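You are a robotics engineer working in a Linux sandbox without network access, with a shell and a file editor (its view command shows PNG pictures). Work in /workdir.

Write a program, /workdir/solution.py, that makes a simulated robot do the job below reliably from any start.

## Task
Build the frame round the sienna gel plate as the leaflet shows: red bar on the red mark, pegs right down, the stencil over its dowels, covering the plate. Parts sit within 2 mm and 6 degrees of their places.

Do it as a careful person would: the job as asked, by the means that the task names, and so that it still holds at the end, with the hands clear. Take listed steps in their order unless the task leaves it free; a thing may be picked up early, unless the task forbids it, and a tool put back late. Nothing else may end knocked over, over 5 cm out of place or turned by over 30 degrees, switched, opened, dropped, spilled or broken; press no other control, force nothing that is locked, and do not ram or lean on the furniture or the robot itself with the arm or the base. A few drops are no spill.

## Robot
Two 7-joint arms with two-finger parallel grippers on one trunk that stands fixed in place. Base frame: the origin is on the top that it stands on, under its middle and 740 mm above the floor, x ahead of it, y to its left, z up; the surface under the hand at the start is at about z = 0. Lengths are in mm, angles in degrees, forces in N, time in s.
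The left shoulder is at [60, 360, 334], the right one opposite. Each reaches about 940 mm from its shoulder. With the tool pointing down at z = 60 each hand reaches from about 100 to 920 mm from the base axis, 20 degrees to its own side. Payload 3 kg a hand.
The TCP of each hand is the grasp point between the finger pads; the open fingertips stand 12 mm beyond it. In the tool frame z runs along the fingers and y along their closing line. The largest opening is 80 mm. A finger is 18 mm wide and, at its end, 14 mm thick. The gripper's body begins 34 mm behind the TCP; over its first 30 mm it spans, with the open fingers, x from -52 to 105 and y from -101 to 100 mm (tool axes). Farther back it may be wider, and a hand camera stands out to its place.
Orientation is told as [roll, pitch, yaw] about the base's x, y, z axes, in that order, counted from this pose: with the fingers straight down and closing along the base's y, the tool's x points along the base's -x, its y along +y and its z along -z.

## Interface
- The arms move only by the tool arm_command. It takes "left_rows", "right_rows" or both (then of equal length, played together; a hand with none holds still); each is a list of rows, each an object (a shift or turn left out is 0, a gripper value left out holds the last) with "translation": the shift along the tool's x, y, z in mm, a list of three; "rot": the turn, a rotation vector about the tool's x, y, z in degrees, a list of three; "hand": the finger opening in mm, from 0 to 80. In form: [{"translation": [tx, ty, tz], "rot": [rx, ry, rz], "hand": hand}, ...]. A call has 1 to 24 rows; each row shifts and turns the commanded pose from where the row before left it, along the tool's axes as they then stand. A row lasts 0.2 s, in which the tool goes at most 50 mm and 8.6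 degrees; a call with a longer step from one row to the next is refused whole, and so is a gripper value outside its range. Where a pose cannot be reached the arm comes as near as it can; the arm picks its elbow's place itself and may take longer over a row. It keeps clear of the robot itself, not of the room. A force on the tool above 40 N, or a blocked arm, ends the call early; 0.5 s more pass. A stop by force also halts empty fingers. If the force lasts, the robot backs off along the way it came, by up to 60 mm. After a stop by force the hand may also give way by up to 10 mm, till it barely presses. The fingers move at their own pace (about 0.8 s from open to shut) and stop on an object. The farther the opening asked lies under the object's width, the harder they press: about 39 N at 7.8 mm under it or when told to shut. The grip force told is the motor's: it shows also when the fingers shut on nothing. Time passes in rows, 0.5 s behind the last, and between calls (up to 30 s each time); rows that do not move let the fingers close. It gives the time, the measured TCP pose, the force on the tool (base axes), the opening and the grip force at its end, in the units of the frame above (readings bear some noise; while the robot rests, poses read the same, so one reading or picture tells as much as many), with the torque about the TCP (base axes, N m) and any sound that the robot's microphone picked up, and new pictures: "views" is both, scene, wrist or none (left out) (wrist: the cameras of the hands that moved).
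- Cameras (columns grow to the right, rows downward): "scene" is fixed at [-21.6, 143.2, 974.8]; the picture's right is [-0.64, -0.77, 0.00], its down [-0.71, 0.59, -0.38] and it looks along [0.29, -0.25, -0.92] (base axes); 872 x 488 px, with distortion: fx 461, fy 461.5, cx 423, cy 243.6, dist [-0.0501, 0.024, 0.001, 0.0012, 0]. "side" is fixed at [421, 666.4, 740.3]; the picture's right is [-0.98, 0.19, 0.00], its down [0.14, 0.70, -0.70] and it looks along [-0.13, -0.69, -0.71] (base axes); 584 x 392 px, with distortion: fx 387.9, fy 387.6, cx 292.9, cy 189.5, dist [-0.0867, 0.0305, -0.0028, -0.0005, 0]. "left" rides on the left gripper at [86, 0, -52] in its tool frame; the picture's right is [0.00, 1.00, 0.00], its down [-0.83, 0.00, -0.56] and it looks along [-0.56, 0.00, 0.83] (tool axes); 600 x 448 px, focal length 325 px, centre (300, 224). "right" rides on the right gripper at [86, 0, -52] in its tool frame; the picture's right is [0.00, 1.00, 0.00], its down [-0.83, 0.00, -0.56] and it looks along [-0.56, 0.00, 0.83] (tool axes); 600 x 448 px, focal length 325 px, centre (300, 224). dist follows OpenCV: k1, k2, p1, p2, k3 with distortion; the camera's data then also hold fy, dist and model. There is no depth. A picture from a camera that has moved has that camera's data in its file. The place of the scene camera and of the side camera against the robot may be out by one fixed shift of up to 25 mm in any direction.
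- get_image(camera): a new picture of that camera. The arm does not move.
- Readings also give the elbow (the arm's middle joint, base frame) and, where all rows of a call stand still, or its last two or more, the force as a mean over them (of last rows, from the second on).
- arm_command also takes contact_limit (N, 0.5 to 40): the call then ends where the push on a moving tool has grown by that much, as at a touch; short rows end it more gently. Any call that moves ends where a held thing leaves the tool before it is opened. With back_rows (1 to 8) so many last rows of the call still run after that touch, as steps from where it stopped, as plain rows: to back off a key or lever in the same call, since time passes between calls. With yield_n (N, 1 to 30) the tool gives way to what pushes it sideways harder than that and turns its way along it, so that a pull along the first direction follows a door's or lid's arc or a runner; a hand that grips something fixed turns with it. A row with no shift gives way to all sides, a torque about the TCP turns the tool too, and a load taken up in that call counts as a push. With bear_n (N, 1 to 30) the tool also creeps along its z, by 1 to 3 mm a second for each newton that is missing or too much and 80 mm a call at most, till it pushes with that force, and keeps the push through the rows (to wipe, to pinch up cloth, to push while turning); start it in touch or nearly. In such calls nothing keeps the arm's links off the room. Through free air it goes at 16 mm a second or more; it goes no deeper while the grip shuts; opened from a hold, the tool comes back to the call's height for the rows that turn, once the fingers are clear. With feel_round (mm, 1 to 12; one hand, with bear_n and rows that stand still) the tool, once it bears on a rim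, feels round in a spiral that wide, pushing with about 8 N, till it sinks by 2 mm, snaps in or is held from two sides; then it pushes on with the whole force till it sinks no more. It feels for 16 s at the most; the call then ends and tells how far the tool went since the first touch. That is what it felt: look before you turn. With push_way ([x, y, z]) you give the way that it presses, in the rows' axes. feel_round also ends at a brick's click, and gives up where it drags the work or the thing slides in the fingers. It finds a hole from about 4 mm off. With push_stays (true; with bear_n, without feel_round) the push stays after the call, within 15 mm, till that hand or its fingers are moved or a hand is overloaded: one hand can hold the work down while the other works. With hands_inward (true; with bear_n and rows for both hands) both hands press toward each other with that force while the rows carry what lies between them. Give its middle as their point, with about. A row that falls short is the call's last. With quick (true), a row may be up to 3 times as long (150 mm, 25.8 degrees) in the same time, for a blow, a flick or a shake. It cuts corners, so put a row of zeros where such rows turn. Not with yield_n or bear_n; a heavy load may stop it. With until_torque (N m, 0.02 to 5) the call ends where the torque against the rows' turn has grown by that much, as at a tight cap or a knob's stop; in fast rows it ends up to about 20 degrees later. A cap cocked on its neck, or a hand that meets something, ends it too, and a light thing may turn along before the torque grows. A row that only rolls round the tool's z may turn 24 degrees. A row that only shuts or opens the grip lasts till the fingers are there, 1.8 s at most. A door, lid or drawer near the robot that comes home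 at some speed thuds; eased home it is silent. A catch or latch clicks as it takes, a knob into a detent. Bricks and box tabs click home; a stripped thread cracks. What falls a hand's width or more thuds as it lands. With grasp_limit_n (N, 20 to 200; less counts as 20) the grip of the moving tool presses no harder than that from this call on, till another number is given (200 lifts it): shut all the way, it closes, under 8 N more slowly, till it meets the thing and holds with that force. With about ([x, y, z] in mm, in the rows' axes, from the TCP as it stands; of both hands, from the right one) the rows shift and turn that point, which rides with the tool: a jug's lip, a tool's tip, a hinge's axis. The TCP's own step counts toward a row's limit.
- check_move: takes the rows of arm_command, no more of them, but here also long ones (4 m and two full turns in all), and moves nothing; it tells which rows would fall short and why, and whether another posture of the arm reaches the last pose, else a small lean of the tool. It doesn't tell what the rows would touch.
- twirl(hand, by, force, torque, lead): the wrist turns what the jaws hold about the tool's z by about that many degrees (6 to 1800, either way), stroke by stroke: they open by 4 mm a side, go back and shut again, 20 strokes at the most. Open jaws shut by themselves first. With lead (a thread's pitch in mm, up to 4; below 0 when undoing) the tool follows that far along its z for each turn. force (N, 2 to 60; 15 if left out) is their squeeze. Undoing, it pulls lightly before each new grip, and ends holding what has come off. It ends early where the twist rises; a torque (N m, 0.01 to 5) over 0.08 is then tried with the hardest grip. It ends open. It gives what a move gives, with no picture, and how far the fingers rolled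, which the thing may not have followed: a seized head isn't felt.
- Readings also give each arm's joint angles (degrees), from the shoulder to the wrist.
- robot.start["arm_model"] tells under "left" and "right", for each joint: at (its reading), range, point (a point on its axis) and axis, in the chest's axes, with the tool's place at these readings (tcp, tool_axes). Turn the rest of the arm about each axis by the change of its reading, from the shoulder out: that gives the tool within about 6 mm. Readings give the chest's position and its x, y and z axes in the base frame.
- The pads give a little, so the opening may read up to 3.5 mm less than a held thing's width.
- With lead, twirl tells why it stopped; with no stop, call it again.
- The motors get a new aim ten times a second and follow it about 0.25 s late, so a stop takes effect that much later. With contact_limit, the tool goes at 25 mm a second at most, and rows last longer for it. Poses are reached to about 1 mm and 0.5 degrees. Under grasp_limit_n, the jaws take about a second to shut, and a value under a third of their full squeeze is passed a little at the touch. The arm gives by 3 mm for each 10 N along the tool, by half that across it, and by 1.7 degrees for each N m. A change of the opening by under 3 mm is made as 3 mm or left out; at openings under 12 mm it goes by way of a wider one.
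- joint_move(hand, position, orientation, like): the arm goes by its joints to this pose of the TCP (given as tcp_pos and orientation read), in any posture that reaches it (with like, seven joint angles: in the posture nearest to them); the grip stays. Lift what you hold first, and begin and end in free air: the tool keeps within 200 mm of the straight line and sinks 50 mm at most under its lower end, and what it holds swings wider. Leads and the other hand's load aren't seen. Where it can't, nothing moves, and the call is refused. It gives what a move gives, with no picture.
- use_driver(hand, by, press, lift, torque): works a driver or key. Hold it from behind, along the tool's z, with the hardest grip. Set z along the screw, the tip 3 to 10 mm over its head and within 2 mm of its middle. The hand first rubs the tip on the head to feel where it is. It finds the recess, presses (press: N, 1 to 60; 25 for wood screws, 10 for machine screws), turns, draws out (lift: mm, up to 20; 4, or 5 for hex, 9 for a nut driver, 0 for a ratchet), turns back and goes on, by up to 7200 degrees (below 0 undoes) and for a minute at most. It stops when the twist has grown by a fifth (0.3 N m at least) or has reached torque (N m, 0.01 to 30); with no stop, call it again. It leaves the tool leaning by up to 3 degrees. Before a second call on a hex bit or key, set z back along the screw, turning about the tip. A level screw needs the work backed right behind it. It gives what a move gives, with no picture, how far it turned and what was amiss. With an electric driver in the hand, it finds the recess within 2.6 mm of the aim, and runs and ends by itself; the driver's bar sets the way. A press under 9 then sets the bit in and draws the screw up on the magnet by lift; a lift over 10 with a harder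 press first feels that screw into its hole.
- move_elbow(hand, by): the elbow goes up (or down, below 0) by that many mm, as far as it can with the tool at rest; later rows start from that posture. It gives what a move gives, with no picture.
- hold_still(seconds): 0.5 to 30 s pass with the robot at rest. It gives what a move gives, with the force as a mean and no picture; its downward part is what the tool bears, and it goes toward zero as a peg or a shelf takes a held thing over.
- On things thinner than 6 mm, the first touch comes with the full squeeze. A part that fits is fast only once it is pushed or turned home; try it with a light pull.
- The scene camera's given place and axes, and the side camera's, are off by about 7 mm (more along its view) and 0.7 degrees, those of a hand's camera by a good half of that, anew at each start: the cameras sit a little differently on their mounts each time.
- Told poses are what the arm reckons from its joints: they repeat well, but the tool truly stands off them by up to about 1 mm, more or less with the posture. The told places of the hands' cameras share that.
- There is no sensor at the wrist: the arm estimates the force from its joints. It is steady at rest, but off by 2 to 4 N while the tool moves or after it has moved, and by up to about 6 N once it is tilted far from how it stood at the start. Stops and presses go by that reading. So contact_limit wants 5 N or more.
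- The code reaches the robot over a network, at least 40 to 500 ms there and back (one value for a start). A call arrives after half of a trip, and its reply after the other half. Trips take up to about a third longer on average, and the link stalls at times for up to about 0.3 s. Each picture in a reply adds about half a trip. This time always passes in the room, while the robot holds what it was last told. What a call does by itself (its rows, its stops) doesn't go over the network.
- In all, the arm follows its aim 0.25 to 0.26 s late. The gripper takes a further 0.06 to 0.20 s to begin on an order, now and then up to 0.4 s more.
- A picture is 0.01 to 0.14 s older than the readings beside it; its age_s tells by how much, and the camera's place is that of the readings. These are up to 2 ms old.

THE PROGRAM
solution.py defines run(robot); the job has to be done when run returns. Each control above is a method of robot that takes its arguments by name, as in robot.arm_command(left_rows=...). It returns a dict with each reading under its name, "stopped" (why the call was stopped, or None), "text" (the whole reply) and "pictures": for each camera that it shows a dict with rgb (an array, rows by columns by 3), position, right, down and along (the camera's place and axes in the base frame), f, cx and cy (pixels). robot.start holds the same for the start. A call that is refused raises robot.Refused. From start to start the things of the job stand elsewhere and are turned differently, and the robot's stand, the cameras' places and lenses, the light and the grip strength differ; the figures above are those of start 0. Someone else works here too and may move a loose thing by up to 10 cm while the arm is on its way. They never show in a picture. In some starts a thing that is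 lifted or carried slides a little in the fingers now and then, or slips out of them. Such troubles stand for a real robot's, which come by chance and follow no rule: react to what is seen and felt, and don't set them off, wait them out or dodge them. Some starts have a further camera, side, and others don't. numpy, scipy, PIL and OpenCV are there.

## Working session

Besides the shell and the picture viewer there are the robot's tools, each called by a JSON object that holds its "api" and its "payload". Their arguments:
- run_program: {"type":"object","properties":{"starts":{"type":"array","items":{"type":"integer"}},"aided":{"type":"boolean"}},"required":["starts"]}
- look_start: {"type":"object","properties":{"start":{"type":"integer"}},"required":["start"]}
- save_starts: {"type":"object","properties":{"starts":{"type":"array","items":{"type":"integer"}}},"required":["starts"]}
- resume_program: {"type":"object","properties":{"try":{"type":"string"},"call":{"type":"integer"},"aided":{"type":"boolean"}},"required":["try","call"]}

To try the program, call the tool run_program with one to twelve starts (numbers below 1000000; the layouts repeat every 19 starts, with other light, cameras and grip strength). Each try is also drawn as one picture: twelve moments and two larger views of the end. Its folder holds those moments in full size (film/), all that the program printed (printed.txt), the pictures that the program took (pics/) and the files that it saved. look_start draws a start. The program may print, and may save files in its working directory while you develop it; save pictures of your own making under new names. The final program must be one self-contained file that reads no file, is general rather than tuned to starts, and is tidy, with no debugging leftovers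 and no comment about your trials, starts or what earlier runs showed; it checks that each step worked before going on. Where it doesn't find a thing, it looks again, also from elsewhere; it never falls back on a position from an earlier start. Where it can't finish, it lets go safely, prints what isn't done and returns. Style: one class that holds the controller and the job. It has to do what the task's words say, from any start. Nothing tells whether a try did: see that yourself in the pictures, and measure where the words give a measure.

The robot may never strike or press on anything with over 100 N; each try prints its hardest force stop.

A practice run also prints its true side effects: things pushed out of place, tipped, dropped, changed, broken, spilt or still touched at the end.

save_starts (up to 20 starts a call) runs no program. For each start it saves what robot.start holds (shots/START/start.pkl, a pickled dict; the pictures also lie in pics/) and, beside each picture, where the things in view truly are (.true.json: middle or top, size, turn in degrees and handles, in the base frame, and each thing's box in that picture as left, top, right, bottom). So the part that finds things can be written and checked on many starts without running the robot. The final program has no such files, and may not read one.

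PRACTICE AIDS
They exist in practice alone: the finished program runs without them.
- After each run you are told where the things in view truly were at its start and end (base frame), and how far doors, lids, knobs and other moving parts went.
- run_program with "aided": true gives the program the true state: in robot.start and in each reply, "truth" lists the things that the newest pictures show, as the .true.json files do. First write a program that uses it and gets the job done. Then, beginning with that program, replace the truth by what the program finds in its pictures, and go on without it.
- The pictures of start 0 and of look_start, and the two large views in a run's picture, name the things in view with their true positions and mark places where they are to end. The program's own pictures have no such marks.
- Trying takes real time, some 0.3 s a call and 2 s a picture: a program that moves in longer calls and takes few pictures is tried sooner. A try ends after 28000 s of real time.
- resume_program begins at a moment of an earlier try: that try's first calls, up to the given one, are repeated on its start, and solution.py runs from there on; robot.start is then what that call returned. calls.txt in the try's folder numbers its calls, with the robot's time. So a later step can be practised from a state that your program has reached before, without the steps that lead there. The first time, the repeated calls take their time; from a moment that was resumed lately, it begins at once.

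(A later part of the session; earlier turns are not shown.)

{"api": "run_program", "payload": {"starts": [0], "aided": true}}

```text
start 0: the program ran to its end; ended at 52 s after 15 calls; force stops 0; side effects: none; picture: runs/023_start0/film.png
truly, at the start (base frame, mm): dark side bar middle [385.0, 183.0, 22.0], turned -88.0 degrees; dark side bar middle [385.0, -167.0, 22.0], turned -92.0 degrees; pale front bar middle [385.0, -227.0, 20.0], turned 1.0 degrees; red back bar middle [385.0, -287.0, 20.0], turned -1.0 degrees; yellow peg middle [245.0, -167.0, 30.0], turned -90.0 degrees; yellow peg middle [245.0, -217.0, 30.0], turned -90.0 degrees; yellow peg middle [245.0, -267.0, 30.0], turned -90.0 degrees; yellow peg middle [245.0, -317.0, 30.0], turned -90.0 degrees; register dowel middle [232.0, 155.0, 30.0], turned 81.0 degrees; register dowel middle [245.0, 258.0, 30.0], turned -90.0 degrees; framed pebble stencil middle [351.0, 309.0, 19.0], turned -145.0 degrees; frame leaflet middle [620.0, 8.0, 133.0], turned -90.0 degrees; frame project board middle [355.0, 8.0, 16.0], turned -90.0 degrees; gel plate base middle [320.0, 8.0, 26.0], turned -90.0 degrees; teal t-shirt middle [329.0, -496.0, 32.0], its own corners (two of the hem, then the upper outer ends) [[241.0, -504.0, 2.0], [314.0, -491.0, 1.0], [374.0, -594.0, 1.0], [270.0, -420.0, 1.0]], the middle of its top edge [416.0, -519.0, 2.0], 21% lying open
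truly, at the end (base frame, mm): dark side bar middle [385.0, 183.0, 22.0], turned -88.0 degrees; dark side bar middle [385.0, -167.0, 22.0], turned -92.0 degrees; pale front bar middle [385.0, -227.0, 20.0], turned 1.0 degrees; red back bar middle [385.0, -287.0, 20.0], turned -1.0 degrees; yellow peg middle [245.0, -167.0, 30.0], turned -90.0 degrees; yellow peg middle [245.0, -217.0, 30.0], turned -90.0 degrees; yellow peg middle [245.0, -267.0, 30.0], turned -90.0 degrees; yellow peg middle [245.0, -317.0, 30.0], turned -90.0 degrees; register dowel middle [232.0, 155.0, 30.0], turned 81.0 degrees; register dowel middle [245.0, 258.0, 30.0], turned -90.0 degrees; framed pebble stencil middle [351.0, 309.0, 19.0], turned -145.0 degrees; frame project board middle [355.0, 8.0, 16.0], turned -90.0 degrees; gel plate base middle [320.0, 8.0, 26.0], turned -90.0 degrees; teal t-shirt middle [329.0, -496.0, 32.0], its own corners (two of the hem, then the upper outer ends) [[241.0, -504.0, 2.0], [314.0, -491.0, 1.0], [374.0, -594.0, 1.0], [270.0, -420.0, 1.0]], the middle of its top edge [416.0, -519.0, 2.0], 21% lying open; frame leaflet middle [620.0, 8.0, 133.0], turned -90.0 degrees
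Traceback (most recent call last):
  File "solution.py", line 1067, in run
    try: dev_main(rec)
         ~~~~~~~~^^^^^
  File "solution.py", line 1106, in dev_main
    def dev_main(robot): FrameBuilder(robot).build()
                         ~~~~~~~~~~~~~~~~~~~~~~~~~^^
  File "solution.py", line 1041, in build
    self.install(slot)
    ~~~~~~~~~~~~^^^^^^
  File "solution.py", line 1004, in install
    self.fetch(slot)
    ~~~~~~~~~~^^^^^^
  File "solution.py", line 987, in fetch
    self.take(part, plan)
    ~~~~~~~~~^^^^^^^^^^^^
  File "solution.py", line 741, in take
    self.parts.remove(part)
    ~~~~~~~~~~~~~~~~~^^^^^^
ValueError: The truth value of an array with more than one element is ambiguous. Use a.any() or a.all()

cpu 12 s
```

```bash
cd /workdir && wc -l src/*.py && cat src/a_head.py src/b_arm.py
```

```text
  196 src/a_head.py
  115 src/b_arm.py
  127 src/c_fit.py
  193 src/d_find.py
   86 src/e_plan.py
  333 src/f_job.py
 1050 total
"""Builds the registration frame round the gel plate, in the order of its leaflet.

Poses are 4 x 4 matrices in the robot's base frame; lengths are in mm and angles in degrees.
"""
from itertools import product
from types import SimpleNamespace

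import cv2
import numpy as np
from numpy.linalg import inv, norm
from scipy.spatial.transform import Rotation

HANDS = {'left': 1, 'right': -1}
FINGERS_DOWN = np.diag([-1.0, 1.0, -1.0, 1.0])
CAMERA_PLACE = np.array([86.0, 0.0, -52.0])
CAMERA_LEAN = 34
TIP = 12.3
CELL = 2
UP = np.array([0.0, 0.0, 1.0])


def frame(x=0.0, y=0.0, z=0.0, roll=0.0, pitch=0.0, yaw=0.0):
    """The pose with this place and these turns about x, y and z, in that order."""
    pose = np.eye(4)
    pose[:3, :3] = Rotation.from_euler('xyz', [roll, pitch, yaw], degrees=True).as_matrix()
    pose[:3, 3] = x, y, z
    return pose


def tool_pose(point, yaw=0.0, pitch=0.0):
    return frame(*point, 0, pitch, yaw) @ FINGERS_DOWN


def raised(pose, height):
    return frame(z=height) @ pose


def nudged(pose, shift=(0, 0, 0), turn=(0, 0, 0)):
    """The pose shifted, and turned about its own origin, along the base's axes."""
    result = pose.copy()
    result[:3, :3] = Rotation.from_rotvec(turn, degrees=True).as_matrix() @ pose[:3, :3]
    result[:3, 3] += shift
    return result


def gap(start, goal):
    """The shift and the turn that nudge start onto goal."""
    turn = Rotation.from_matrix(goal[:3, :3] @ start[:3, :3].T).as_rotvec(degrees=True)
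    return goal[:3, 3] - start[:3, 3], turn


def placed(pose, points):
    return np.asarray(points, float) @ pose[:3, :3].T + pose[:3, 3]


def unit(vector):
    return vector / (norm(vector, axis=-1, keepdims=True) + 1e-12)


def heading(vector):
    return np.degrees(np.arctan2(vector[1], vector[0]))


def wrapped(angle, middle=0.0):
    return (angle - middle + 180) % 360 - 180 + middle


def rectangle(x0, x1, y0, y1, z):
    corners = [(x0, y0, z), (x1, y0, z), (x1, y1, z), (x0, y1, z)]
    return list(zip(corners, corners[1:] + corners[:1]))


def shape(boxes=(), rods=(), lines=(), rings=(), spacing=3.0):
    """A model: solid boxes (x0, x1, y0, y1, z0, z1) and rods along z (radius, z0, z1), with
    points strung along its straight edges (from, to) and its round ones (x, y, z, radius)."""
    points, tangents = [np.empty((0, 3))], [np.empty((0, 3))]
    for start, end in np.array(lines, float).reshape(-1, 2, 3):
        length = norm(end - start)
        steps = np.linspace(1.5, length - 1.5, max(3, int(length / spacing)))
        points.append(start + np.outer(steps, unit(end - start)))
        tangents.append(np.tile(unit(end - start), (len(steps), 1)))
    angles = np.linspace(0, 2 * np.pi, 24, endpoint=False)
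    for x, y, z, radius in rings:
        points.append([x, y, z] + radius * np.c_[np.cos(angles), np.sin(angles), 0 * angles])
        tangents.append(np.c_[-np.sin(angles), np.cos(angles), 0 * angles])
    boxes = np.array(boxes, float).reshape(-1, 3, 2)
    solids = [np.array(list(product(*box))) for box in boxes]
    solids += [np.array([(r * np.cos(a), r * np.sin(a), z) for a in angles for z in ends]) for r, *ends in rods]
    return SimpleNamespace(points=np.vstack(points), tangents=np.vstack(tangents), boxes=boxes, rods=rods, solids=solids)


def bar_shape(length, height, lap, notch_side, wide_holes=()):
    """A 20 mm wide bar along x with a drilled half lap at +-lap; notch_side is 1 for the top."""
    face, end = notch_side * height / 2, length / 2
    floor = face - notch_side * 8
    stops = [-end, -lap - 10.45, -lap + 10.45, lap - 10.45, lap + 10.45, end]
    spans = list(zip(stops, stops[1:], [face, floor, face, floor, face]))
    profile = [(-end, -face), *((x, z) for x0, x1, z in spans for x in (x0, x1)), (end, -face)]
    lines = [((x, -10, z), (x, 10, z)) for x, z in profile]
    for (x0, z0), (x1, z1) in zip(profile, profile[1:] + profile[:1]):
        lines += [((x0, y, z0), (x1, y, z1)) for y in (-10, 10)]
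    rings = [(x, 0, z, 4.1) for x in (-lap, lap) for z in (-face, floor)]
    rings += [(x, 0, z, 6.05) for x in wide_holes for z in (-face, face)]
    boxes = [(-end, end, -10, 10, *sorted((-face, floor)))]
    boxes += [(x0, x1, -10, 10, -height / 2, height / 2) for x0, x1, _ in spans[::2]]
    return shape(boxes, lines=lines, rings=rings)


def finger_shape(opening):
    """The fingers in the tool's frame. Their edges are where the dark pads meet the white fingers."""
    boxes, lines = [], []
    for side in (1, -1):
        def out(y):
            return side * (opening / 2 + y)
        boxes += [(-11, 11, *sorted((out(-1), out(16))), -7, 12),
                  (-12, 12, *sorted((out(5), out(28))), -34, -4)]
        lines += [((8.8, out(9.4), -6), (8.8, out(9.4), 9)), ((8, out(7.4), -6.4), (-8, out(7.4), -6.4))]
    return shape(boxes), shape(lines=lines, spacing=1)


def hand_points(opening):
    """Points on the fingers, and on the gripper's body, camera and wrist, in the tool's frame."""
    fingers = [(x, side * (opening / 2 + y), z) for x in (-9, -3, 3, 9) for side in (1, -1)
               for y, z in ((0, TIP), (5, TIP), (10, TIP), (14.3, TIP), (0, 4), (14.3, 4), (16, -5), (22, -15), (28, -25))]
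    body = [*product(range(-30, 31, 10), range(-104, 105, 8), (-29,)),
            *product(range(-54, -30, 8), range(-24, 25, 8), (-39,)),
            *((x, y, z) for x, z in ((45, -45), (60, -52), (76, -55), (86, -48), (98, -43), (113, -65)) for y in (-16, 0, 16)),
            *((60 * np.cos(angle), 60 * np.sin(angle), z) for angle in np.arange(12) * np.pi / 6 for z in (-110, -190, -270))]
    return np.array(fingers + body)


def kind(model, colour, stances, tips=0.0, width=0.0):
    """A kind of thing.

    colour: the ranges of log(red / green) and log(blue / green) against the base's wood, and of
    log(blue) against the surroundings. stances: the ways that it can rest, each as the
    (length, width, height) of the coloured patch seen from above, with its poses about that patch.
    tips: how high above its middle the fingertips hold it. width: what they close on."""
    return SimpleNamespace(**vars(model), colour=np.reshape(colour, (3, 2)), stances=stances, tips=tips, width=width)


def bar_kind(colour, tips, length, height, *details):
    rolls = [frame(z=height / 2), frame(z=height / 2, roll=180), frame(z=10, roll=90), frame(z=10, roll=-90)]
    return kind(bar_shape(length, height, *details), colour, [((length, 20, height), rolls)], tips, 20)


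# The base's origin is the middle of its top, with x toward the red mark. The bars and the
# stencil's rail run along their x and the rods along their z; z is up in the finished frame.
RED = (0.45, 1.4, 0.0, 0.5, -2, 0.3)
BASE = kind(
    shape(boxes=[(-100, 100, -125, 125, -12, -3), (-40, 40, -65.5, 65.5, 0, 8), (-38, 38, -63.5, 63.5, 8, 15.5),
                 *((-100, 100, y0, y1, -3, 0) for y0, y1 in ((-125, -100.4), (-79.6, 79.6), (100.4, 125)))],
          lines=[*rectangle(-100, 100, -125, 125, 0), *rectangle(54, 74, -70, 70, 0),
                 *rectangle(-37.7, 37.7, -63.2, 63.2, 16),
                 *rectangle(-86.4, 86.4, 79.6, 100.4, 0), *rectangle(-86.4, 86.4, -100.4, -79.6, 0)],
          rings=[(x, y, -3, 4.1) for x in (-64, 64) for y in (-90, 90)]),
    RED, [((140, 20, 12), [frame(0, -64 * side, 12, yaw=90 * side) for side in (1, -1)])])
BOARD = shape([(-115, 185, -365, 365, -24, -12)])
FITTINGS = shape([(-88, -62, -345, -155, -12, 8), (-88, -62, 170, 270, -12, -4),
                  *((x, x + 50, y, y + 50, -12, -2) for x in (-110, 60) for y in (-137, 87))])
LEAFLET_ROOM = shape([(183 + 30 * step, 400, -240, 240, -24, 36 + 60 * step) for step in range(5)])
ROBOT_ROOM = [(shape([(0, 105, -70, 70, 0, 900)]), frame()),
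              *((shape(rods=[(108, 0, 420)]), frame(60, 360 * side)) for side in HANDS.values())]
KINDS = {
    'side bar': bar_kind((0.0, 0.15, 0.04, 0.25, -2, -0.1), 2.2, 172, 19, 64, 1),
    'red bar': bar_kind(RED, 0.7, 224, 16, 90, -1, (-40, 40)),
    'pale bar': bar_kind((-0.02, 0.1, -0.14, 0.02, -0.4, 0.7), 0.7, 224, 16, 90, -1),
    'stencil': kind(
        shape(boxes=[(-66, 66, -11, 11, -6, 6), (-66, 66, 11, 105, -6, -5.5)],
              lines=[*rectangle(-66, 66, -11, 11, 6), *rectangle(-66, 66, -11, 11, -5.5),
                     *rectangle(-66, 66, 11, 105, -5.5)[1:]],
              rings=[(x, 0, z, 6.5) for x in (-40, 40) for z in (-6, 6)]),
        (-0.22, -0.05, 0.15, 0.38, -3, -0.3),
        [((132, 22, 12), [frame(z=z, roll=roll, yaw=yaw) for z, roll in ((6, 0), (10, 16)) for yaw in (0, 180)])],
        -2.8, 22),
    'peg': kind(
        shape(rods=[(8, 5.5, 17), (4, -17.5, 5.5)], rings=[(0, 0, 17.2, 7.7), (0, 0, 5.5, 8), (0, 0, -17.3, 3.7)]),
        (-0.02, 0.3, -2.5, -0.28, -3, 0.3),
        [((15, 15, 35), [frame(z=17.5)]), ((15, 15, 12), [frame(z=17.5, roll=180)]),
         ((35, 11, 9), [frame(z=7, pitch=82, yaw=yaw) for yaw in (0, 180)])],
        7.5, 16),
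    'dowel': kind(
        shape(rods=[(6, -16.5, 16.5)], rings=[(0, 0, s * z, r) for s in (1, -1) for z, r in ((18, 4.5), (16.5, 6))]),
        (-0.23, -0.08, 0.16, 0.45, 0.27, 3),
        [((9, 9, 36), [frame(z=18)]), ((33, 5, 11), [frame(z=6, pitch=90)])],
        1.2, 12),
}
# The parts and their places on the base, in the leaflet's order.
STEPS = [
    *(('side bar', frame(0, y, 6.5)) for y in (-90, 90)),
    ('red bar', frame(64, 0, 8, yaw=90)),
    ('pale bar', frame(-64, 0, 8, yaw=90)),
    *(('peg', frame(x, y, 10.5)) for x, y in ((64, 90), (-64, -90), (-64, 90), (64, -90))),
    *(('dowel', frame(64, y, 18)) for y in (-40, 40)),
    ('stencil', frame(64, 0, 22, yaw=90)),
]


class FrameBuilder:
    """The controller of both arms, and the job. A step that does not work raises RuntimeError."""

    def __init__(self, robot):
        self.robot = robot
        self.state = robot.start
        self.mounts = {hand: frame(*CAMERA_PLACE, -CAMERA_LEAN, 0, 90) for hand in HANDS}
        self.casts = {hand: (0.18, -0.31) for hand in HANDS}
        self.base = None
        self.slots = [SimpleNamespace(kind=name, pose=pose, done=False) for name, pose in STEPS]
        self.parts = []
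        self.mistaken = []
        self.load = None

    # ------------------------------------------------------------------ moving the arms

    def tool(self, hand):
        return frame(*self.state[f'{hand}_tcp_pos'], *self.state[f'{hand}_orientation']) @ FINGERS_DOWN

    def opening(self, hand):
        return self.state[f'{hand}_grip_width']

    def force(self, hand):
        return np.array(self.state.get(f'{hand}_mean force', self.state[f'{hand}_force']))

    @staticmethod
    def other(hand):
        return 'left' if hand == 'right' else 'right'

    @staticmethod
    def rows(start, goals, step, turn):
        """Rows of at most step mm and turn degrees that lead from start through the goals."""
        rows = []
        for goal in goals:
            shift, twist = gap(start, goal)
            count = int(np.ceil(max(norm(shift) / step, norm(twist) / turn, 1)))
            for _ in range(count):
                rows.append({'translation': (shift @ start[:3, :3] / count).tolist(),
                             'rot': (twist @ start[:3, :3] / count).tolist()})
                start = nudged(start, shift / count, twist / count)
        return rows

    def play(self, hand, rows, look=False, **options):
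        """Plays the rows; with look, ends at rest with a picture. Gives why it stopped, or None."""
        rows = rows + [{}] * (3 if look else 0)
        for first in range(0, len(rows), 24):
            views = {'views': 'wrist'} if look and first + 24 >= len(rows) else {}
            self.state = self.robot.arm_command(**{f'{hand}_rows': rows[first:first + 24]}, **views, **options)
            if self.state['stopped']:
                break
        return self.state['stopped']

    def move(self, hand, goals, step=45, turn=8, opening=None, **options):
        """Goes through the goals on straight lines; being stopped on the way is a failure."""
        rows = self.rows(self.tool(hand), goals, step, turn)
        if opening is not None:
            rows[0]['hand'] = float(opening)
        stopped = self.play(hand, rows, **options)
        if stopped:
            raise RuntimeError(stopped)

    def rise(self, hand, height, step=10, **options):
        self.move(hand, [raised(self.tool(hand), height)], step, **options)

    def set_fingers(self, hand, opening):
        self.play(hand, [{'hand': float(opening)}])

    @staticmethod
    def wrist_yaw(hand, pose):
        """The tool's yaw and the middle of the range that the wrist allows for it at that place."""
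        middle = heading(pose[:2, 3] - [60, 360 * HANDS[hand]]) - 45 * HANDS[hand]
        return wrapped(heading(pose[:3, 1]) - 90, middle), middle

    def route(self, hand, start, goal, height, count=4):
        """Poses that lead up to this height, across and down, turning the way that the wrist can."""
        first, last = (raised(pose, max(0, height - pose[2, 3])) for pose in (start, goal))
        spin = (self.wrist_yaw(hand, goal)[0] - self.wrist_yaw(hand, start)[0]) * UP
        shift, lean = gap(first, nudged(last, turn=-spin))
        return [*(nudged(nudged(first, shift * t, lean * t), turn=spin * t) for t in np.linspace(0, 1, count + 1)), goal]

    def travel(self, hand, goal, opening=None, look=False):
        """Goes to the goal over all that is known to stand in the way; a load is carried low."""
        start, points, carrying = self.tool(hand), hand_points(80), self.load and self.load.hand == hand
        if carrying:
            points = np.vstack([hand_points(20), placed(self.load.pose, KINDS[self.load.kind].points)])
        heights = self.obstacles(8)
        for height in range(60 if carrying else 120, 330, 12):
            way = self.route(hand, start, goal, height, 40)
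            if all(self.clearance(heights, pose, points) > 8 for pose in way[2:-3]):
                break
        self.move(hand, self.route(hand, start, goal, height), 28 if carrying else 45, opening=opening, look=look)
        shift, turn = gap(self.tool(hand), goal)
        if norm(shift) > 15 or norm(turn) > 6:
            raise RuntimeError(f'the {hand} arm did not get where it was sent')

    def park(self, hand):
        pose = tool_pose((400, 540 * HANDS[hand], 300), 30 * HANDS[hand])
        if norm(gap(self.tool(hand), pose)[0]) > 20:
            self.travel(hand, pose)

    def use(self, hand):
        """Clears the table for this hand."""
        self.park(self.other(hand))

    def reaches(self, hand, goals):
        """Whether the robot says that the hand can go through these goals."""
        self.use(hand)
        stops = [self.tool(hand), *goals]
        way = [pose for start, goal in zip(stops, goals) for pose in self.route(hand, start, goal, 120, 3)]
        try:
            return 'every row is in reach' in self.robot.check_move(**{f'{hand}_rows': self.rows(stops[0], way, 2000, 180)})['text']
        except self.robot.Refused:
            return False
```

```bash
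cd /workdir && cat src/c_fit.py src/d_find.py
```

```text
    # ------------------------------------------------------------------ fitting models to pictures

    def view(self, hand):
        """The hand's picture from the last reply, with the place of its calibrated camera."""
        picture = self.state['pictures'][hand]
        return SimpleNamespace(
            hand=hand, tool=self.tool(hand), camera=self.tool(hand) @ self.mounts[hand], opening=self.opening(hand),
            focal=picture['f'], centre=np.array([picture['cx'], picture['cy']]) - 0.5,
            image=cv2.GaussianBlur(picture['rgb'].astype(np.float32), (0, 0), 0.7))

    @staticmethod
    def project(view, points):
        """Pixels of the points, and the points in the camera's axes."""
        local = placed(inv(view.camera), points)
        return local[..., :2] / np.maximum(local[..., 2:], 1) * view.focal + view.centre, local

    @staticmethod
    def sample(image, pixels):
        pixels = pixels.astype(np.float32)
        return cv2.remap(image, pixels[..., 0], pixels[..., 1], cv2.INTER_LINEAR, borderMode=cv2.BORDER_REPLICATE)

    @staticmethod
    def hidden(points, eye, model, pose):
        """Which of the points the model at this pose hides from the eye."""
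        start = placed(inv(pose), points)
        ray = placed(inv(pose), eye) - start + 1e-7
        cuts = (model.boxes + [0.03, -0.03] - start[:, None, :, None]) / ray[:, None, :, None]
        enter, leave = cuts.min(3).max(2), cuts.max(3).min(2)
        result = ((enter < leave) & (leave > 0) & (enter < 1)).any(1)
        for radius, z0, z1 in model.rods:
            square = (ray[:, :2] ** 2).sum(1)
            middle = -(start[:, :2] * ray[:, :2]).sum(1) / square
            miss = ((start[:, :2] + middle[:, None] * ray[:, :2]) ** 2).sum(1)
            half = np.sqrt(np.maximum((radius - 0.05) ** 2 - miss, 0) / square)
            cuts = ([z0 + 0.03, z1 - 0.03] - start[:, 2:]) / ray[:, 2:]
            enter, leave = np.maximum(middle - half, cuts.min(1)), np.minimum(middle + half, cuts.max(1))
            result |= (enter < leave) & (leave > 0) & (enter < 1)
        return result

    def visible(self, view, points, covers):
        """Which of the points lie in the picture, hidden by none of the (model, pose) covers."""
        pixels, local = self.project(view, points)
        seen = (local[:, 2] > 20) & (pixels > 3).all(1) & (pixels < np.array(view.image.shape[1::-1]) - 4).all(1)
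        for model, pose in covers:
            seen[seen] = ~self.hidden(points[seen], view.camera[:3, 3], model, pose)
        return seen

    def find_edges(self, model, pose, view, covers, reach):
        """Looks for the picture's edge within reach pixels of each visible edge point of the model.

        Gives for each point the offset to that edge, its contrast, how the offset changes with the
        pose, and whether the point lies on an edge that runs along the model's length."""
        points, tangents = [model.points], [model.tangents]
        eye = placed(inv(pose), view.camera[:3, 3])
        for radius, z0, z1 in model.rods:
            if norm(eye[:2]) > radius:
                for side in (1, -1):
                    angle = np.radians(heading(eye)) + side * np.arccos(radius / norm(eye[:2]))
                    heights = np.arange(z0 + 1, z1 - 0.5, 1.5)
                    points.append([(radius * np.cos(angle), radius * np.sin(angle), z) for z in heights])
                    tangents.append(np.tile(UP, (len(heights), 1)))
        points, tangents = placed(pose, np.vstack(points)), np.vstack(tangents)
        seen = self.visible(view, points, [(model, pose), *covers])
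        points, tangents = points[seen], tangents[seen]
        if not seen.any():
            return np.empty((0, 9))
        pixels, local = self.project(view, points)
        along = unit(self.project(view, points + 0.1 * tangents @ pose[:3, :3].T)[0] - pixels)
        across = along[:, ::-1] * [1, -1]
        offsets = np.arange(-reach - 1.5, reach + 1.6, 0.5)
        line = pixels[:, None] + offsets[:, None] * across[:, None]
        profile = np.mean([self.sample(view.image, line + step * along[:, None]) for step in (-1.2, 0, 1.2)], 0)
        contrast = norm(profile[:, 4:] - profile[:, :-4], axis=2)
        before, here, after, offsets = contrast[:, :-2], contrast[:, 1:-1], contrast[:, 2:], offsets[3:-3]
        merit = ((here >= before) & (here > after)) * np.minimum(here, 40) * np.exp(-(offsets / reach) ** 2)
        best = np.arange(len(points)), merit.argmax(1)
        bend = np.minimum(before[best] - 2 * here[best] + after[best], -1e-6)
        offset = offsets[best[1]] + np.clip((before[best] - after[best]) / bend / 4, -0.5, 0.5)
        slope = np.c_[across, -(across * local[:, :2]).sum(1) / local[:, 2]] * view.focal / local[:, 2:]
        slope = slope @ view.camera[:3, :3].T
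        lengthwise = np.abs(tangents[:, 2 if model.rods else 0]) > 0.999
        return np.c_[offset, here[best] * (merit[best] > 0), slope,
                     np.radians(np.cross(points - pose[:3, 3], slope)), lengthwise]

    def fit(self, model, guess, views, doubt, covers=(), reach=8, fingers=True):
        """Moves the model from the guess onto the edges in the views.

        doubt is how far the guess may be out: in mm along, and degrees about, the model's axes.
        Gives the pose and its quality, the share of the model's edges that were found."""
        axes = np.kron(np.eye(2), guess[:3, :3])
        trust = axes @ np.diag(np.array(doubt, float) ** -2) @ axes.T
        covers = [[*covers, self.fingers(view)] if fingers else covers for view in views]
        pose = guess
        for reach in [reach, *(r for r in (10, 7, 5, 3, 2, 1.5) if r < reach), 1.5]:
            edges = np.vstack([self.find_edges(model, pose, *seen, reach) for seen in zip(views, covers)])
            if len(edges) < 20:
                return guess, 0.0
            offset, contrast, slope, step = edges[:, 0], edges[:, 1], edges[:, 2:8], np.zeros(6)
            for width in reach * np.array([0.6, 0.6, 0.3, 0.3, 0.3]):
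                weight = np.clip(contrast / 20 - 0.15, 0, 1) / (1 + ((offset - slope @ step) / width) ** 2) ** 2
                weighted = slope.T * weight * min(1, 3 / reach) ** 2
                step = np.linalg.solve(weighted @ slope + trust, weighted @ offset + trust @ np.hstack(gap(pose, guess)))
            pose = nudged(pose, step[:3], step[3:])
        found = np.clip(contrast / 6 - 0.5, 0, 1) * np.exp(-((offset - slope @ step) / 0.9) ** 2)
        groups = [found[edges[:, 8] == kind] for kind in (0, 1)]
        return pose, float(np.mean([group.sum() / (len(group) + 2) for group in groups if len(group)]))

    def best_fit(self, model, guesses, *details, **options):
        return max((self.fit(model, guess, *details, **options) for guess in guesses),
                   key=lambda fit: fit[1], default=(None, 0.0))

    def calibrate_on_fingers(self, view, twist=0.001):
        """Corrects the camera's place on the hand so that the fingers stand where they are seen."""
        edges = finger_shape(view.opening)[1]
        shifts = np.array(list(product(np.arange(-12, 12.1, 0.8), repeat=3)))
        shifts += placed(inv(view.tool), view.camera[:3, 3]) - CAMERA_PLACE
        light = np.log(view.image.mean(2) + 8)
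        outer, inner = (self.sample(light, self.project(view, placed(view.tool, points + shifts[:, None]))[0])
                        for points in (edges.points + np.sign(edges.points) * [0, step, 0] for step in (0.6, -0.6)))
        shift = shifts[np.clip(outer - inner, -0.4, 0.4).mean(1).argmax()]
        tool, quality = self.fit(edges, view.tool @ frame(*shift), [view], (2, 2, 2, twist, 0.001, twist),
                                 reach=3, fingers=False)
        if quality > 0.5:
            view.camera = view.tool @ inv(tool) @ view.camera
            self.mounts[view.hand] = inv(view.tool) @ view.camera
        return quality

    # ------------------------------------------------------------------ finding things

    def likeness(self, view, model):
        """For each pixel, from 0 to 1, how well it has the model's colour."""
        red, green, blue = np.log(view.image + 4).transpose(2, 0, 1)
        around = np.log(cv2.medianBlur(view.image[..., 2].astype(np.uint8), 61) + 4.0)
        cast = self.casts[view.hand]
        tint = np.dstack([red - green - cast[0], blue - green - cast[1], blue - around])
        excess = (tint - np.clip(tint, *model.colour.T)) / [0.05, 0.06, 0.12]
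        return np.exp(-(excess ** 2).sum(2)).astype(np.float32)

    def patches(self, view, likeness, length, width, height):
        """Level patches of this size, at this height, that stand out in the likeness: (match, pose)."""
        layers = np.dstack([likeness, np.log(view.image + 8)])
        cell, eye, along = (2.0 if length > 50 else 1.0), view.camera[:3, 3], view.camera[:3, 2]
        middle = eye + along * (height - eye[2]) / along[2]
        count = int(2.2 * norm(middle - eye) / cell)
        lens = np.array([[view.focal, 0, view.centre[0]], [0, view.focal, view.centre[1]], [0, 0, 1]])
        inner, rim, outer = (tuple(int((size + margin) / cell) // 2 * 2 + 1 for size in (length, width))
                             for margin in (0, 4, 24))
        found = []
        for yaw in np.arange(0, 180, 400 / length) if length > width else [0]:
            plane = frame(*middle, yaw=yaw) @ frame(-count * cell / 2, -count * cell / 2)
            mapping = lens @ (inv(view.camera) @ plane)[:3, [0, 1, 3]] @ np.diag([cell, cell, 1])
            flat = cv2.warpPerspective(layers, mapping, (count, count), flags=cv2.WARP_INVERSE_MAP | cv2.INTER_LINEAR,
                                       borderMode=cv2.BORDER_REPLICATE)
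            inside, near, far = (cv2.boxFilter(flat[..., 0], -1, box, normalize=False) for box in (inner, rim, outer))
            match = inside / (np.prod(inner) + far - near)
            across_x, across_y = (cv2.transform(np.abs(cv2.Sobel(flat, -1, *way)), np.array([[0, 1, 1, 1]]))
                                  for way in ((1, 0), (0, 1)))
            edge = cv2.blur((across_y - across_x) / (across_y + across_x + 0.6), (inner[0], 1))
            score = match * (1 + np.roll(edge, inner[1] // 2, 0) + np.roll(edge, -(inner[1] // 2), 0))
            for row, column in np.argwhere((score == cv2.dilate(score, np.ones((9, 9)))) & (match > 0.3)):
                found.append((score[row, column], match[row, column], plane, column * cell, row * cell))
        best = []
        for _, match, plane, *place in sorted(found, key=lambda peak: -peak[0])[:200]:
            pose = plane @ frame(*place)
            if len(best) < 7 and all(norm(pose[:2, 3] - other[:2, 3]) > max(10, length / 5) for _, other in best):
                best.append((float(match), pose))
        return best

    @staticmethod
    def fingers(view):
        return finger_shape(view.opening)[0], view.tool

    @staticmethod
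    def relief(things, margin=0):
        """A map of the heights of these (model, pose) things, each widened by margin mm."""
        heights = np.zeros((1800 // CELL, 900 // CELL), np.float32)
        solids = [placed(pose, corners) for model, pose in things for corners in model.solids]
        for corners in sorted(solids, key=lambda corners: corners[:, 2].max()):
            outline = cv2.convexHull(np.round((corners[:, :2] + [0, 900]) / CELL).astype(np.int32))
            cv2.fillConvexPoly(heights, outline, float(corners[:, 2].max()))
        return cv2.dilate(heights, np.ones((2 * margin // CELL + 1,) * 2))

    @staticmethod
    def height_at(heights, points):
        cells = np.round((points[..., :2] + [0, 900]) / CELL).astype(int)
        return heights[np.clip(cells[..., 1], 0, len(heights) - 1), np.clip(cells[..., 0], 0, heights.shape[1] - 1)]

    def fixed_things(self):
        """The board, the base and what has been built on it, as (model, pose)."""
        built = [(KINDS[slot.kind], self.base @ slot.pose) for slot in self.slots if slot.done]
        return [(BOARD, self.base), (FITTINGS, self.base), (BASE, self.base), *built]

    def rests(self, view, patch, height, floors):
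        """The patch slid along its line of sight to each level where a thing of this height can stand."""
        eye, found = view.camera[:3, 3], []
        ray = (patch[:3, 3] - eye) / (patch[2, 3] - eye[2])
        for floor in np.unique(np.round(floors)):
            spot = eye + ray * (floor + height - eye[2])
            under = spot + np.array(list(product((-3, 3), (-3, 3), (0,))))
            if any((np.abs(self.height_at(heights, under) - floor) < 1).any() for heights in floors):
                found.append(nudged(patch, spot - height * UP - patch[:3, 3]))
        return found

    def find(self, view, name):
        """What in the view may be a part of this kind, the surest first."""
        model, fixed = KINDS[name], self.fixed_things()
        floors = [self.relief(fixed[:1]), self.relief([fixed[0], *fixed[2:]])]
        solid = cv2.erode(floors[1], np.ones((3, 3)))
        likeness, found = self.likeness(view, model), []
        for size, stances in model.stances:
            for match, patch in self.patches(view, likeness, *size[:2], size[2] + 12):
                for guess in [rest @ stance for rest in self.rests(view, patch, size[2], floors) for stance in stances]:
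                    pose, quality = self.fit_loose(model, guess, view)
                    points = placed(pose, model.points)
                    shown = self.visible(view, points, [self.fingers(view)]).mean()
                    sunk = (points[:, 2] < self.height_at(solid, points) - 5).mean()
                    merit = quality * match * shown * (sunk < 0.08) * (1 if pose[2, 2] > 0.9 else 0.8)
                    found.append(SimpleNamespace(kind=name, pose=pose, merit=merit))
        return sorted(found, key=lambda part: -part.merit)

    def fit_loose(self, model, guess, view, reach=4):
        covers = [self.fixed_things()[1], *self.fixed_things()[3:]]
        if model.rods:
            return self.fit(model, guess, [view], (2, 2, 2, 2, 2, 1), covers, reach)
        return self.best_fit(model, [guess @ frame(y=y) for y in (-3, 3)], [view], (4, 3, 2, 2, 2, 3), covers, reach + 1)

    def look_down(self, hand, x, y, height=340):
        """Takes a picture straight down from this place."""
        self.use(hand)
        self.travel(hand, tool_pose((x, y, height), 0, CAMERA_LEAN) @ frame(*-CAMERA_PLACE), opening=80, look=True)
        return self.view(hand)

    def assembly(self):
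        """One model of the base with the bars that are in place."""
        pieces = [(BASE, frame()), *((KINDS[slot.kind], slot.pose) for slot in self.slots[:4] if slot.done)]
        solids = [placed(pose, corners) for model, pose in pieces for corners in model.solids]
        return SimpleNamespace(points=np.vstack([placed(pose, model.points) for model, pose in pieces]),
                               tangents=np.vstack([model.tangents @ pose[:3, :3].T for model, pose in pieces]),
                               boxes=np.array([np.c_[corners.min(0), corners.max(0)] for corners in solids]), rods=())

    def track_base(self, view, covers=()):
        """Follows the base, which shifts a little with its board under the work."""
        pose, quality = self.fit(self.assembly(), self.base, [view], (3, 3, 1.5, 0.2, 0.2, 0.6),
                                 [*self.fixed_things()[7:], *covers])
        if quality < 0.4:
            raise RuntimeError('the base is not seen where it was')
        self.base = frame(*pose[:3, 3], yaw=heading(pose[:3, 0]))

    def find_base(self):
        """Finds the base by its red mark, or by the red bar once that covers the mark."""
        marks = [KINDS['red bar'].stances[0][0] if self.slots[2].done else BASE.stances[0][0]]
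        for hand, x, y in (('right', 330, -40), ('right', 330, -300), ('left', 330, 240), ('left', 380, 0)):
            view = self.look_down(hand, x, y)
            self.calibrate_on_fingers(view)
            patches = self.patches(view, self.likeness(view, BASE), *marks[0][:2], 24 + 16 * self.slots[2].done)
            guesses = [frame(*patch[:2, 3], 12, yaw=heading(patch[:3, 0])) @ stance
                       for _, patch in patches for stance in BASE.stances[0][1]]
            pose, quality = self.best_fit(self.assembly(), guesses, [view], (5, 5, 3, 0.5, 0.5, 2), reach=10)
            if quality > 0.5:
                self.base = frame(*pose[:3, 3], yaw=heading(pose[:3, 0]))
                return
        raise RuntimeError('the base is not found')

    def calibrate(self, hand):
        """Sets the camera's place by the fingers, and its lean and colour cast by the level wooden base."""
        for height in (290, 260, 320):
            view = self.look_down(hand, self.base[0, 3] + 10, self.base[1, 3], height)
            self.calibrate_on_fingers(view)
            pose, quality = self.fit(self.assembly(), self.base, [view], (5, 5, 5, 1, 1, 1))
            view.camera = nudged(view.camera, turn=np.degrees(np.cross(pose[:3, 2], UP)))
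            if quality > 0.5 and self.calibrate_on_fingers(view, 0.5) > 0.5:
                self.track_base(view)
                wood = placed(self.base, list(product((-92, -84, 90), range(-70, 71, 10), (0,))))
                red, green, blue = np.log(np.median(self.sample(view.image, self.project(view, wood[None])[0])[0], 0) + 4)
                self.casts[hand] = red - green, blue - green
                return view
        raise RuntimeError(f'the {hand} camera cannot be calibrated')

    def loose(self, name):
        return [part for part in self.parts if part.kind == name]

    def missing(self, name):
        return sum(slot.kind == name and not slot.done for slot in self.slots) - len(self.loose(name))

    def note_parts(self, view):
        """Adds what the view shows to the list of loose parts, and keeps the surest of each kind."""
        for name, model in KINDS.items():
            seats = [(slot.done, self.base @ slot.pose) for slot in self.slots if slot.kind == name]
            if all(done for done, _ in seats):
                continue
            taken = [seat for done, seat in seats if done] + [part.pose for part in self.mistaken if part.kind == name]
            found = [part for part in self.find(view, name) if part.merit > 0.2]
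            kept = []
            for part in sorted(found + self.loose(name), key=lambda part: -part.merit):
                others = taken + [other.pose for other in kept]
                if part.merit > (0.25 if model.rods else 0.36) and not any(self.clash(model, part.pose, o) for o in others):
                    kept.append(part)
                    part.rivals = [rival.pose for rival in found if norm(rival.pose[:3, 3] - part.pose[:3, 3]) < 30]
            self.parts = [part for part in self.parts if part.kind != name] + kept[:sum(not done for done, _ in seats)]

    @staticmethod
    def clash(model, pose, other):
        """Whether two parts of one kind would be in each other's place."""
        offset = np.abs(placed(inv(other), pose[:3, 3]))
        return norm(pose[:2, 3] - other[:2, 3]) < 22 if model.rods else offset[0] < 150 and norm(offset[1:]) < 17

    def survey(self, names, near=None):
        """Looks down from one place after another till no part of these kinds is missing."""
        places = [(345, -280, 340), (345, 280, 340), (330, 0, 340), (235, 220, 280), (235, -230, 280),
                  (380, 400, 340), (380, -400, 340), (240, 0, 280), (400, 170, 260), (400, -170, 260)]
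        places = [(x + self.base[0, 3] - 320, np.clip(y + self.base[1, 3], -540, 540), z) for x, y, z in places]
        if near is not None:
            places.insert(0, (np.clip(near[0], 235, 400), near[1], 290))
        for x, y, height in places:
            if not any(self.missing(name) for name in names):
                break
            hand = 'left' if y > self.base[1, 3] / 2 else 'right'
            if self.reaches(hand, [tool_pose((x, y, height), 0, CAMERA_LEAN) @ frame(*-CAMERA_PLACE)]):
                self.note_parts(self.look_down(hand, x, y, height))
```

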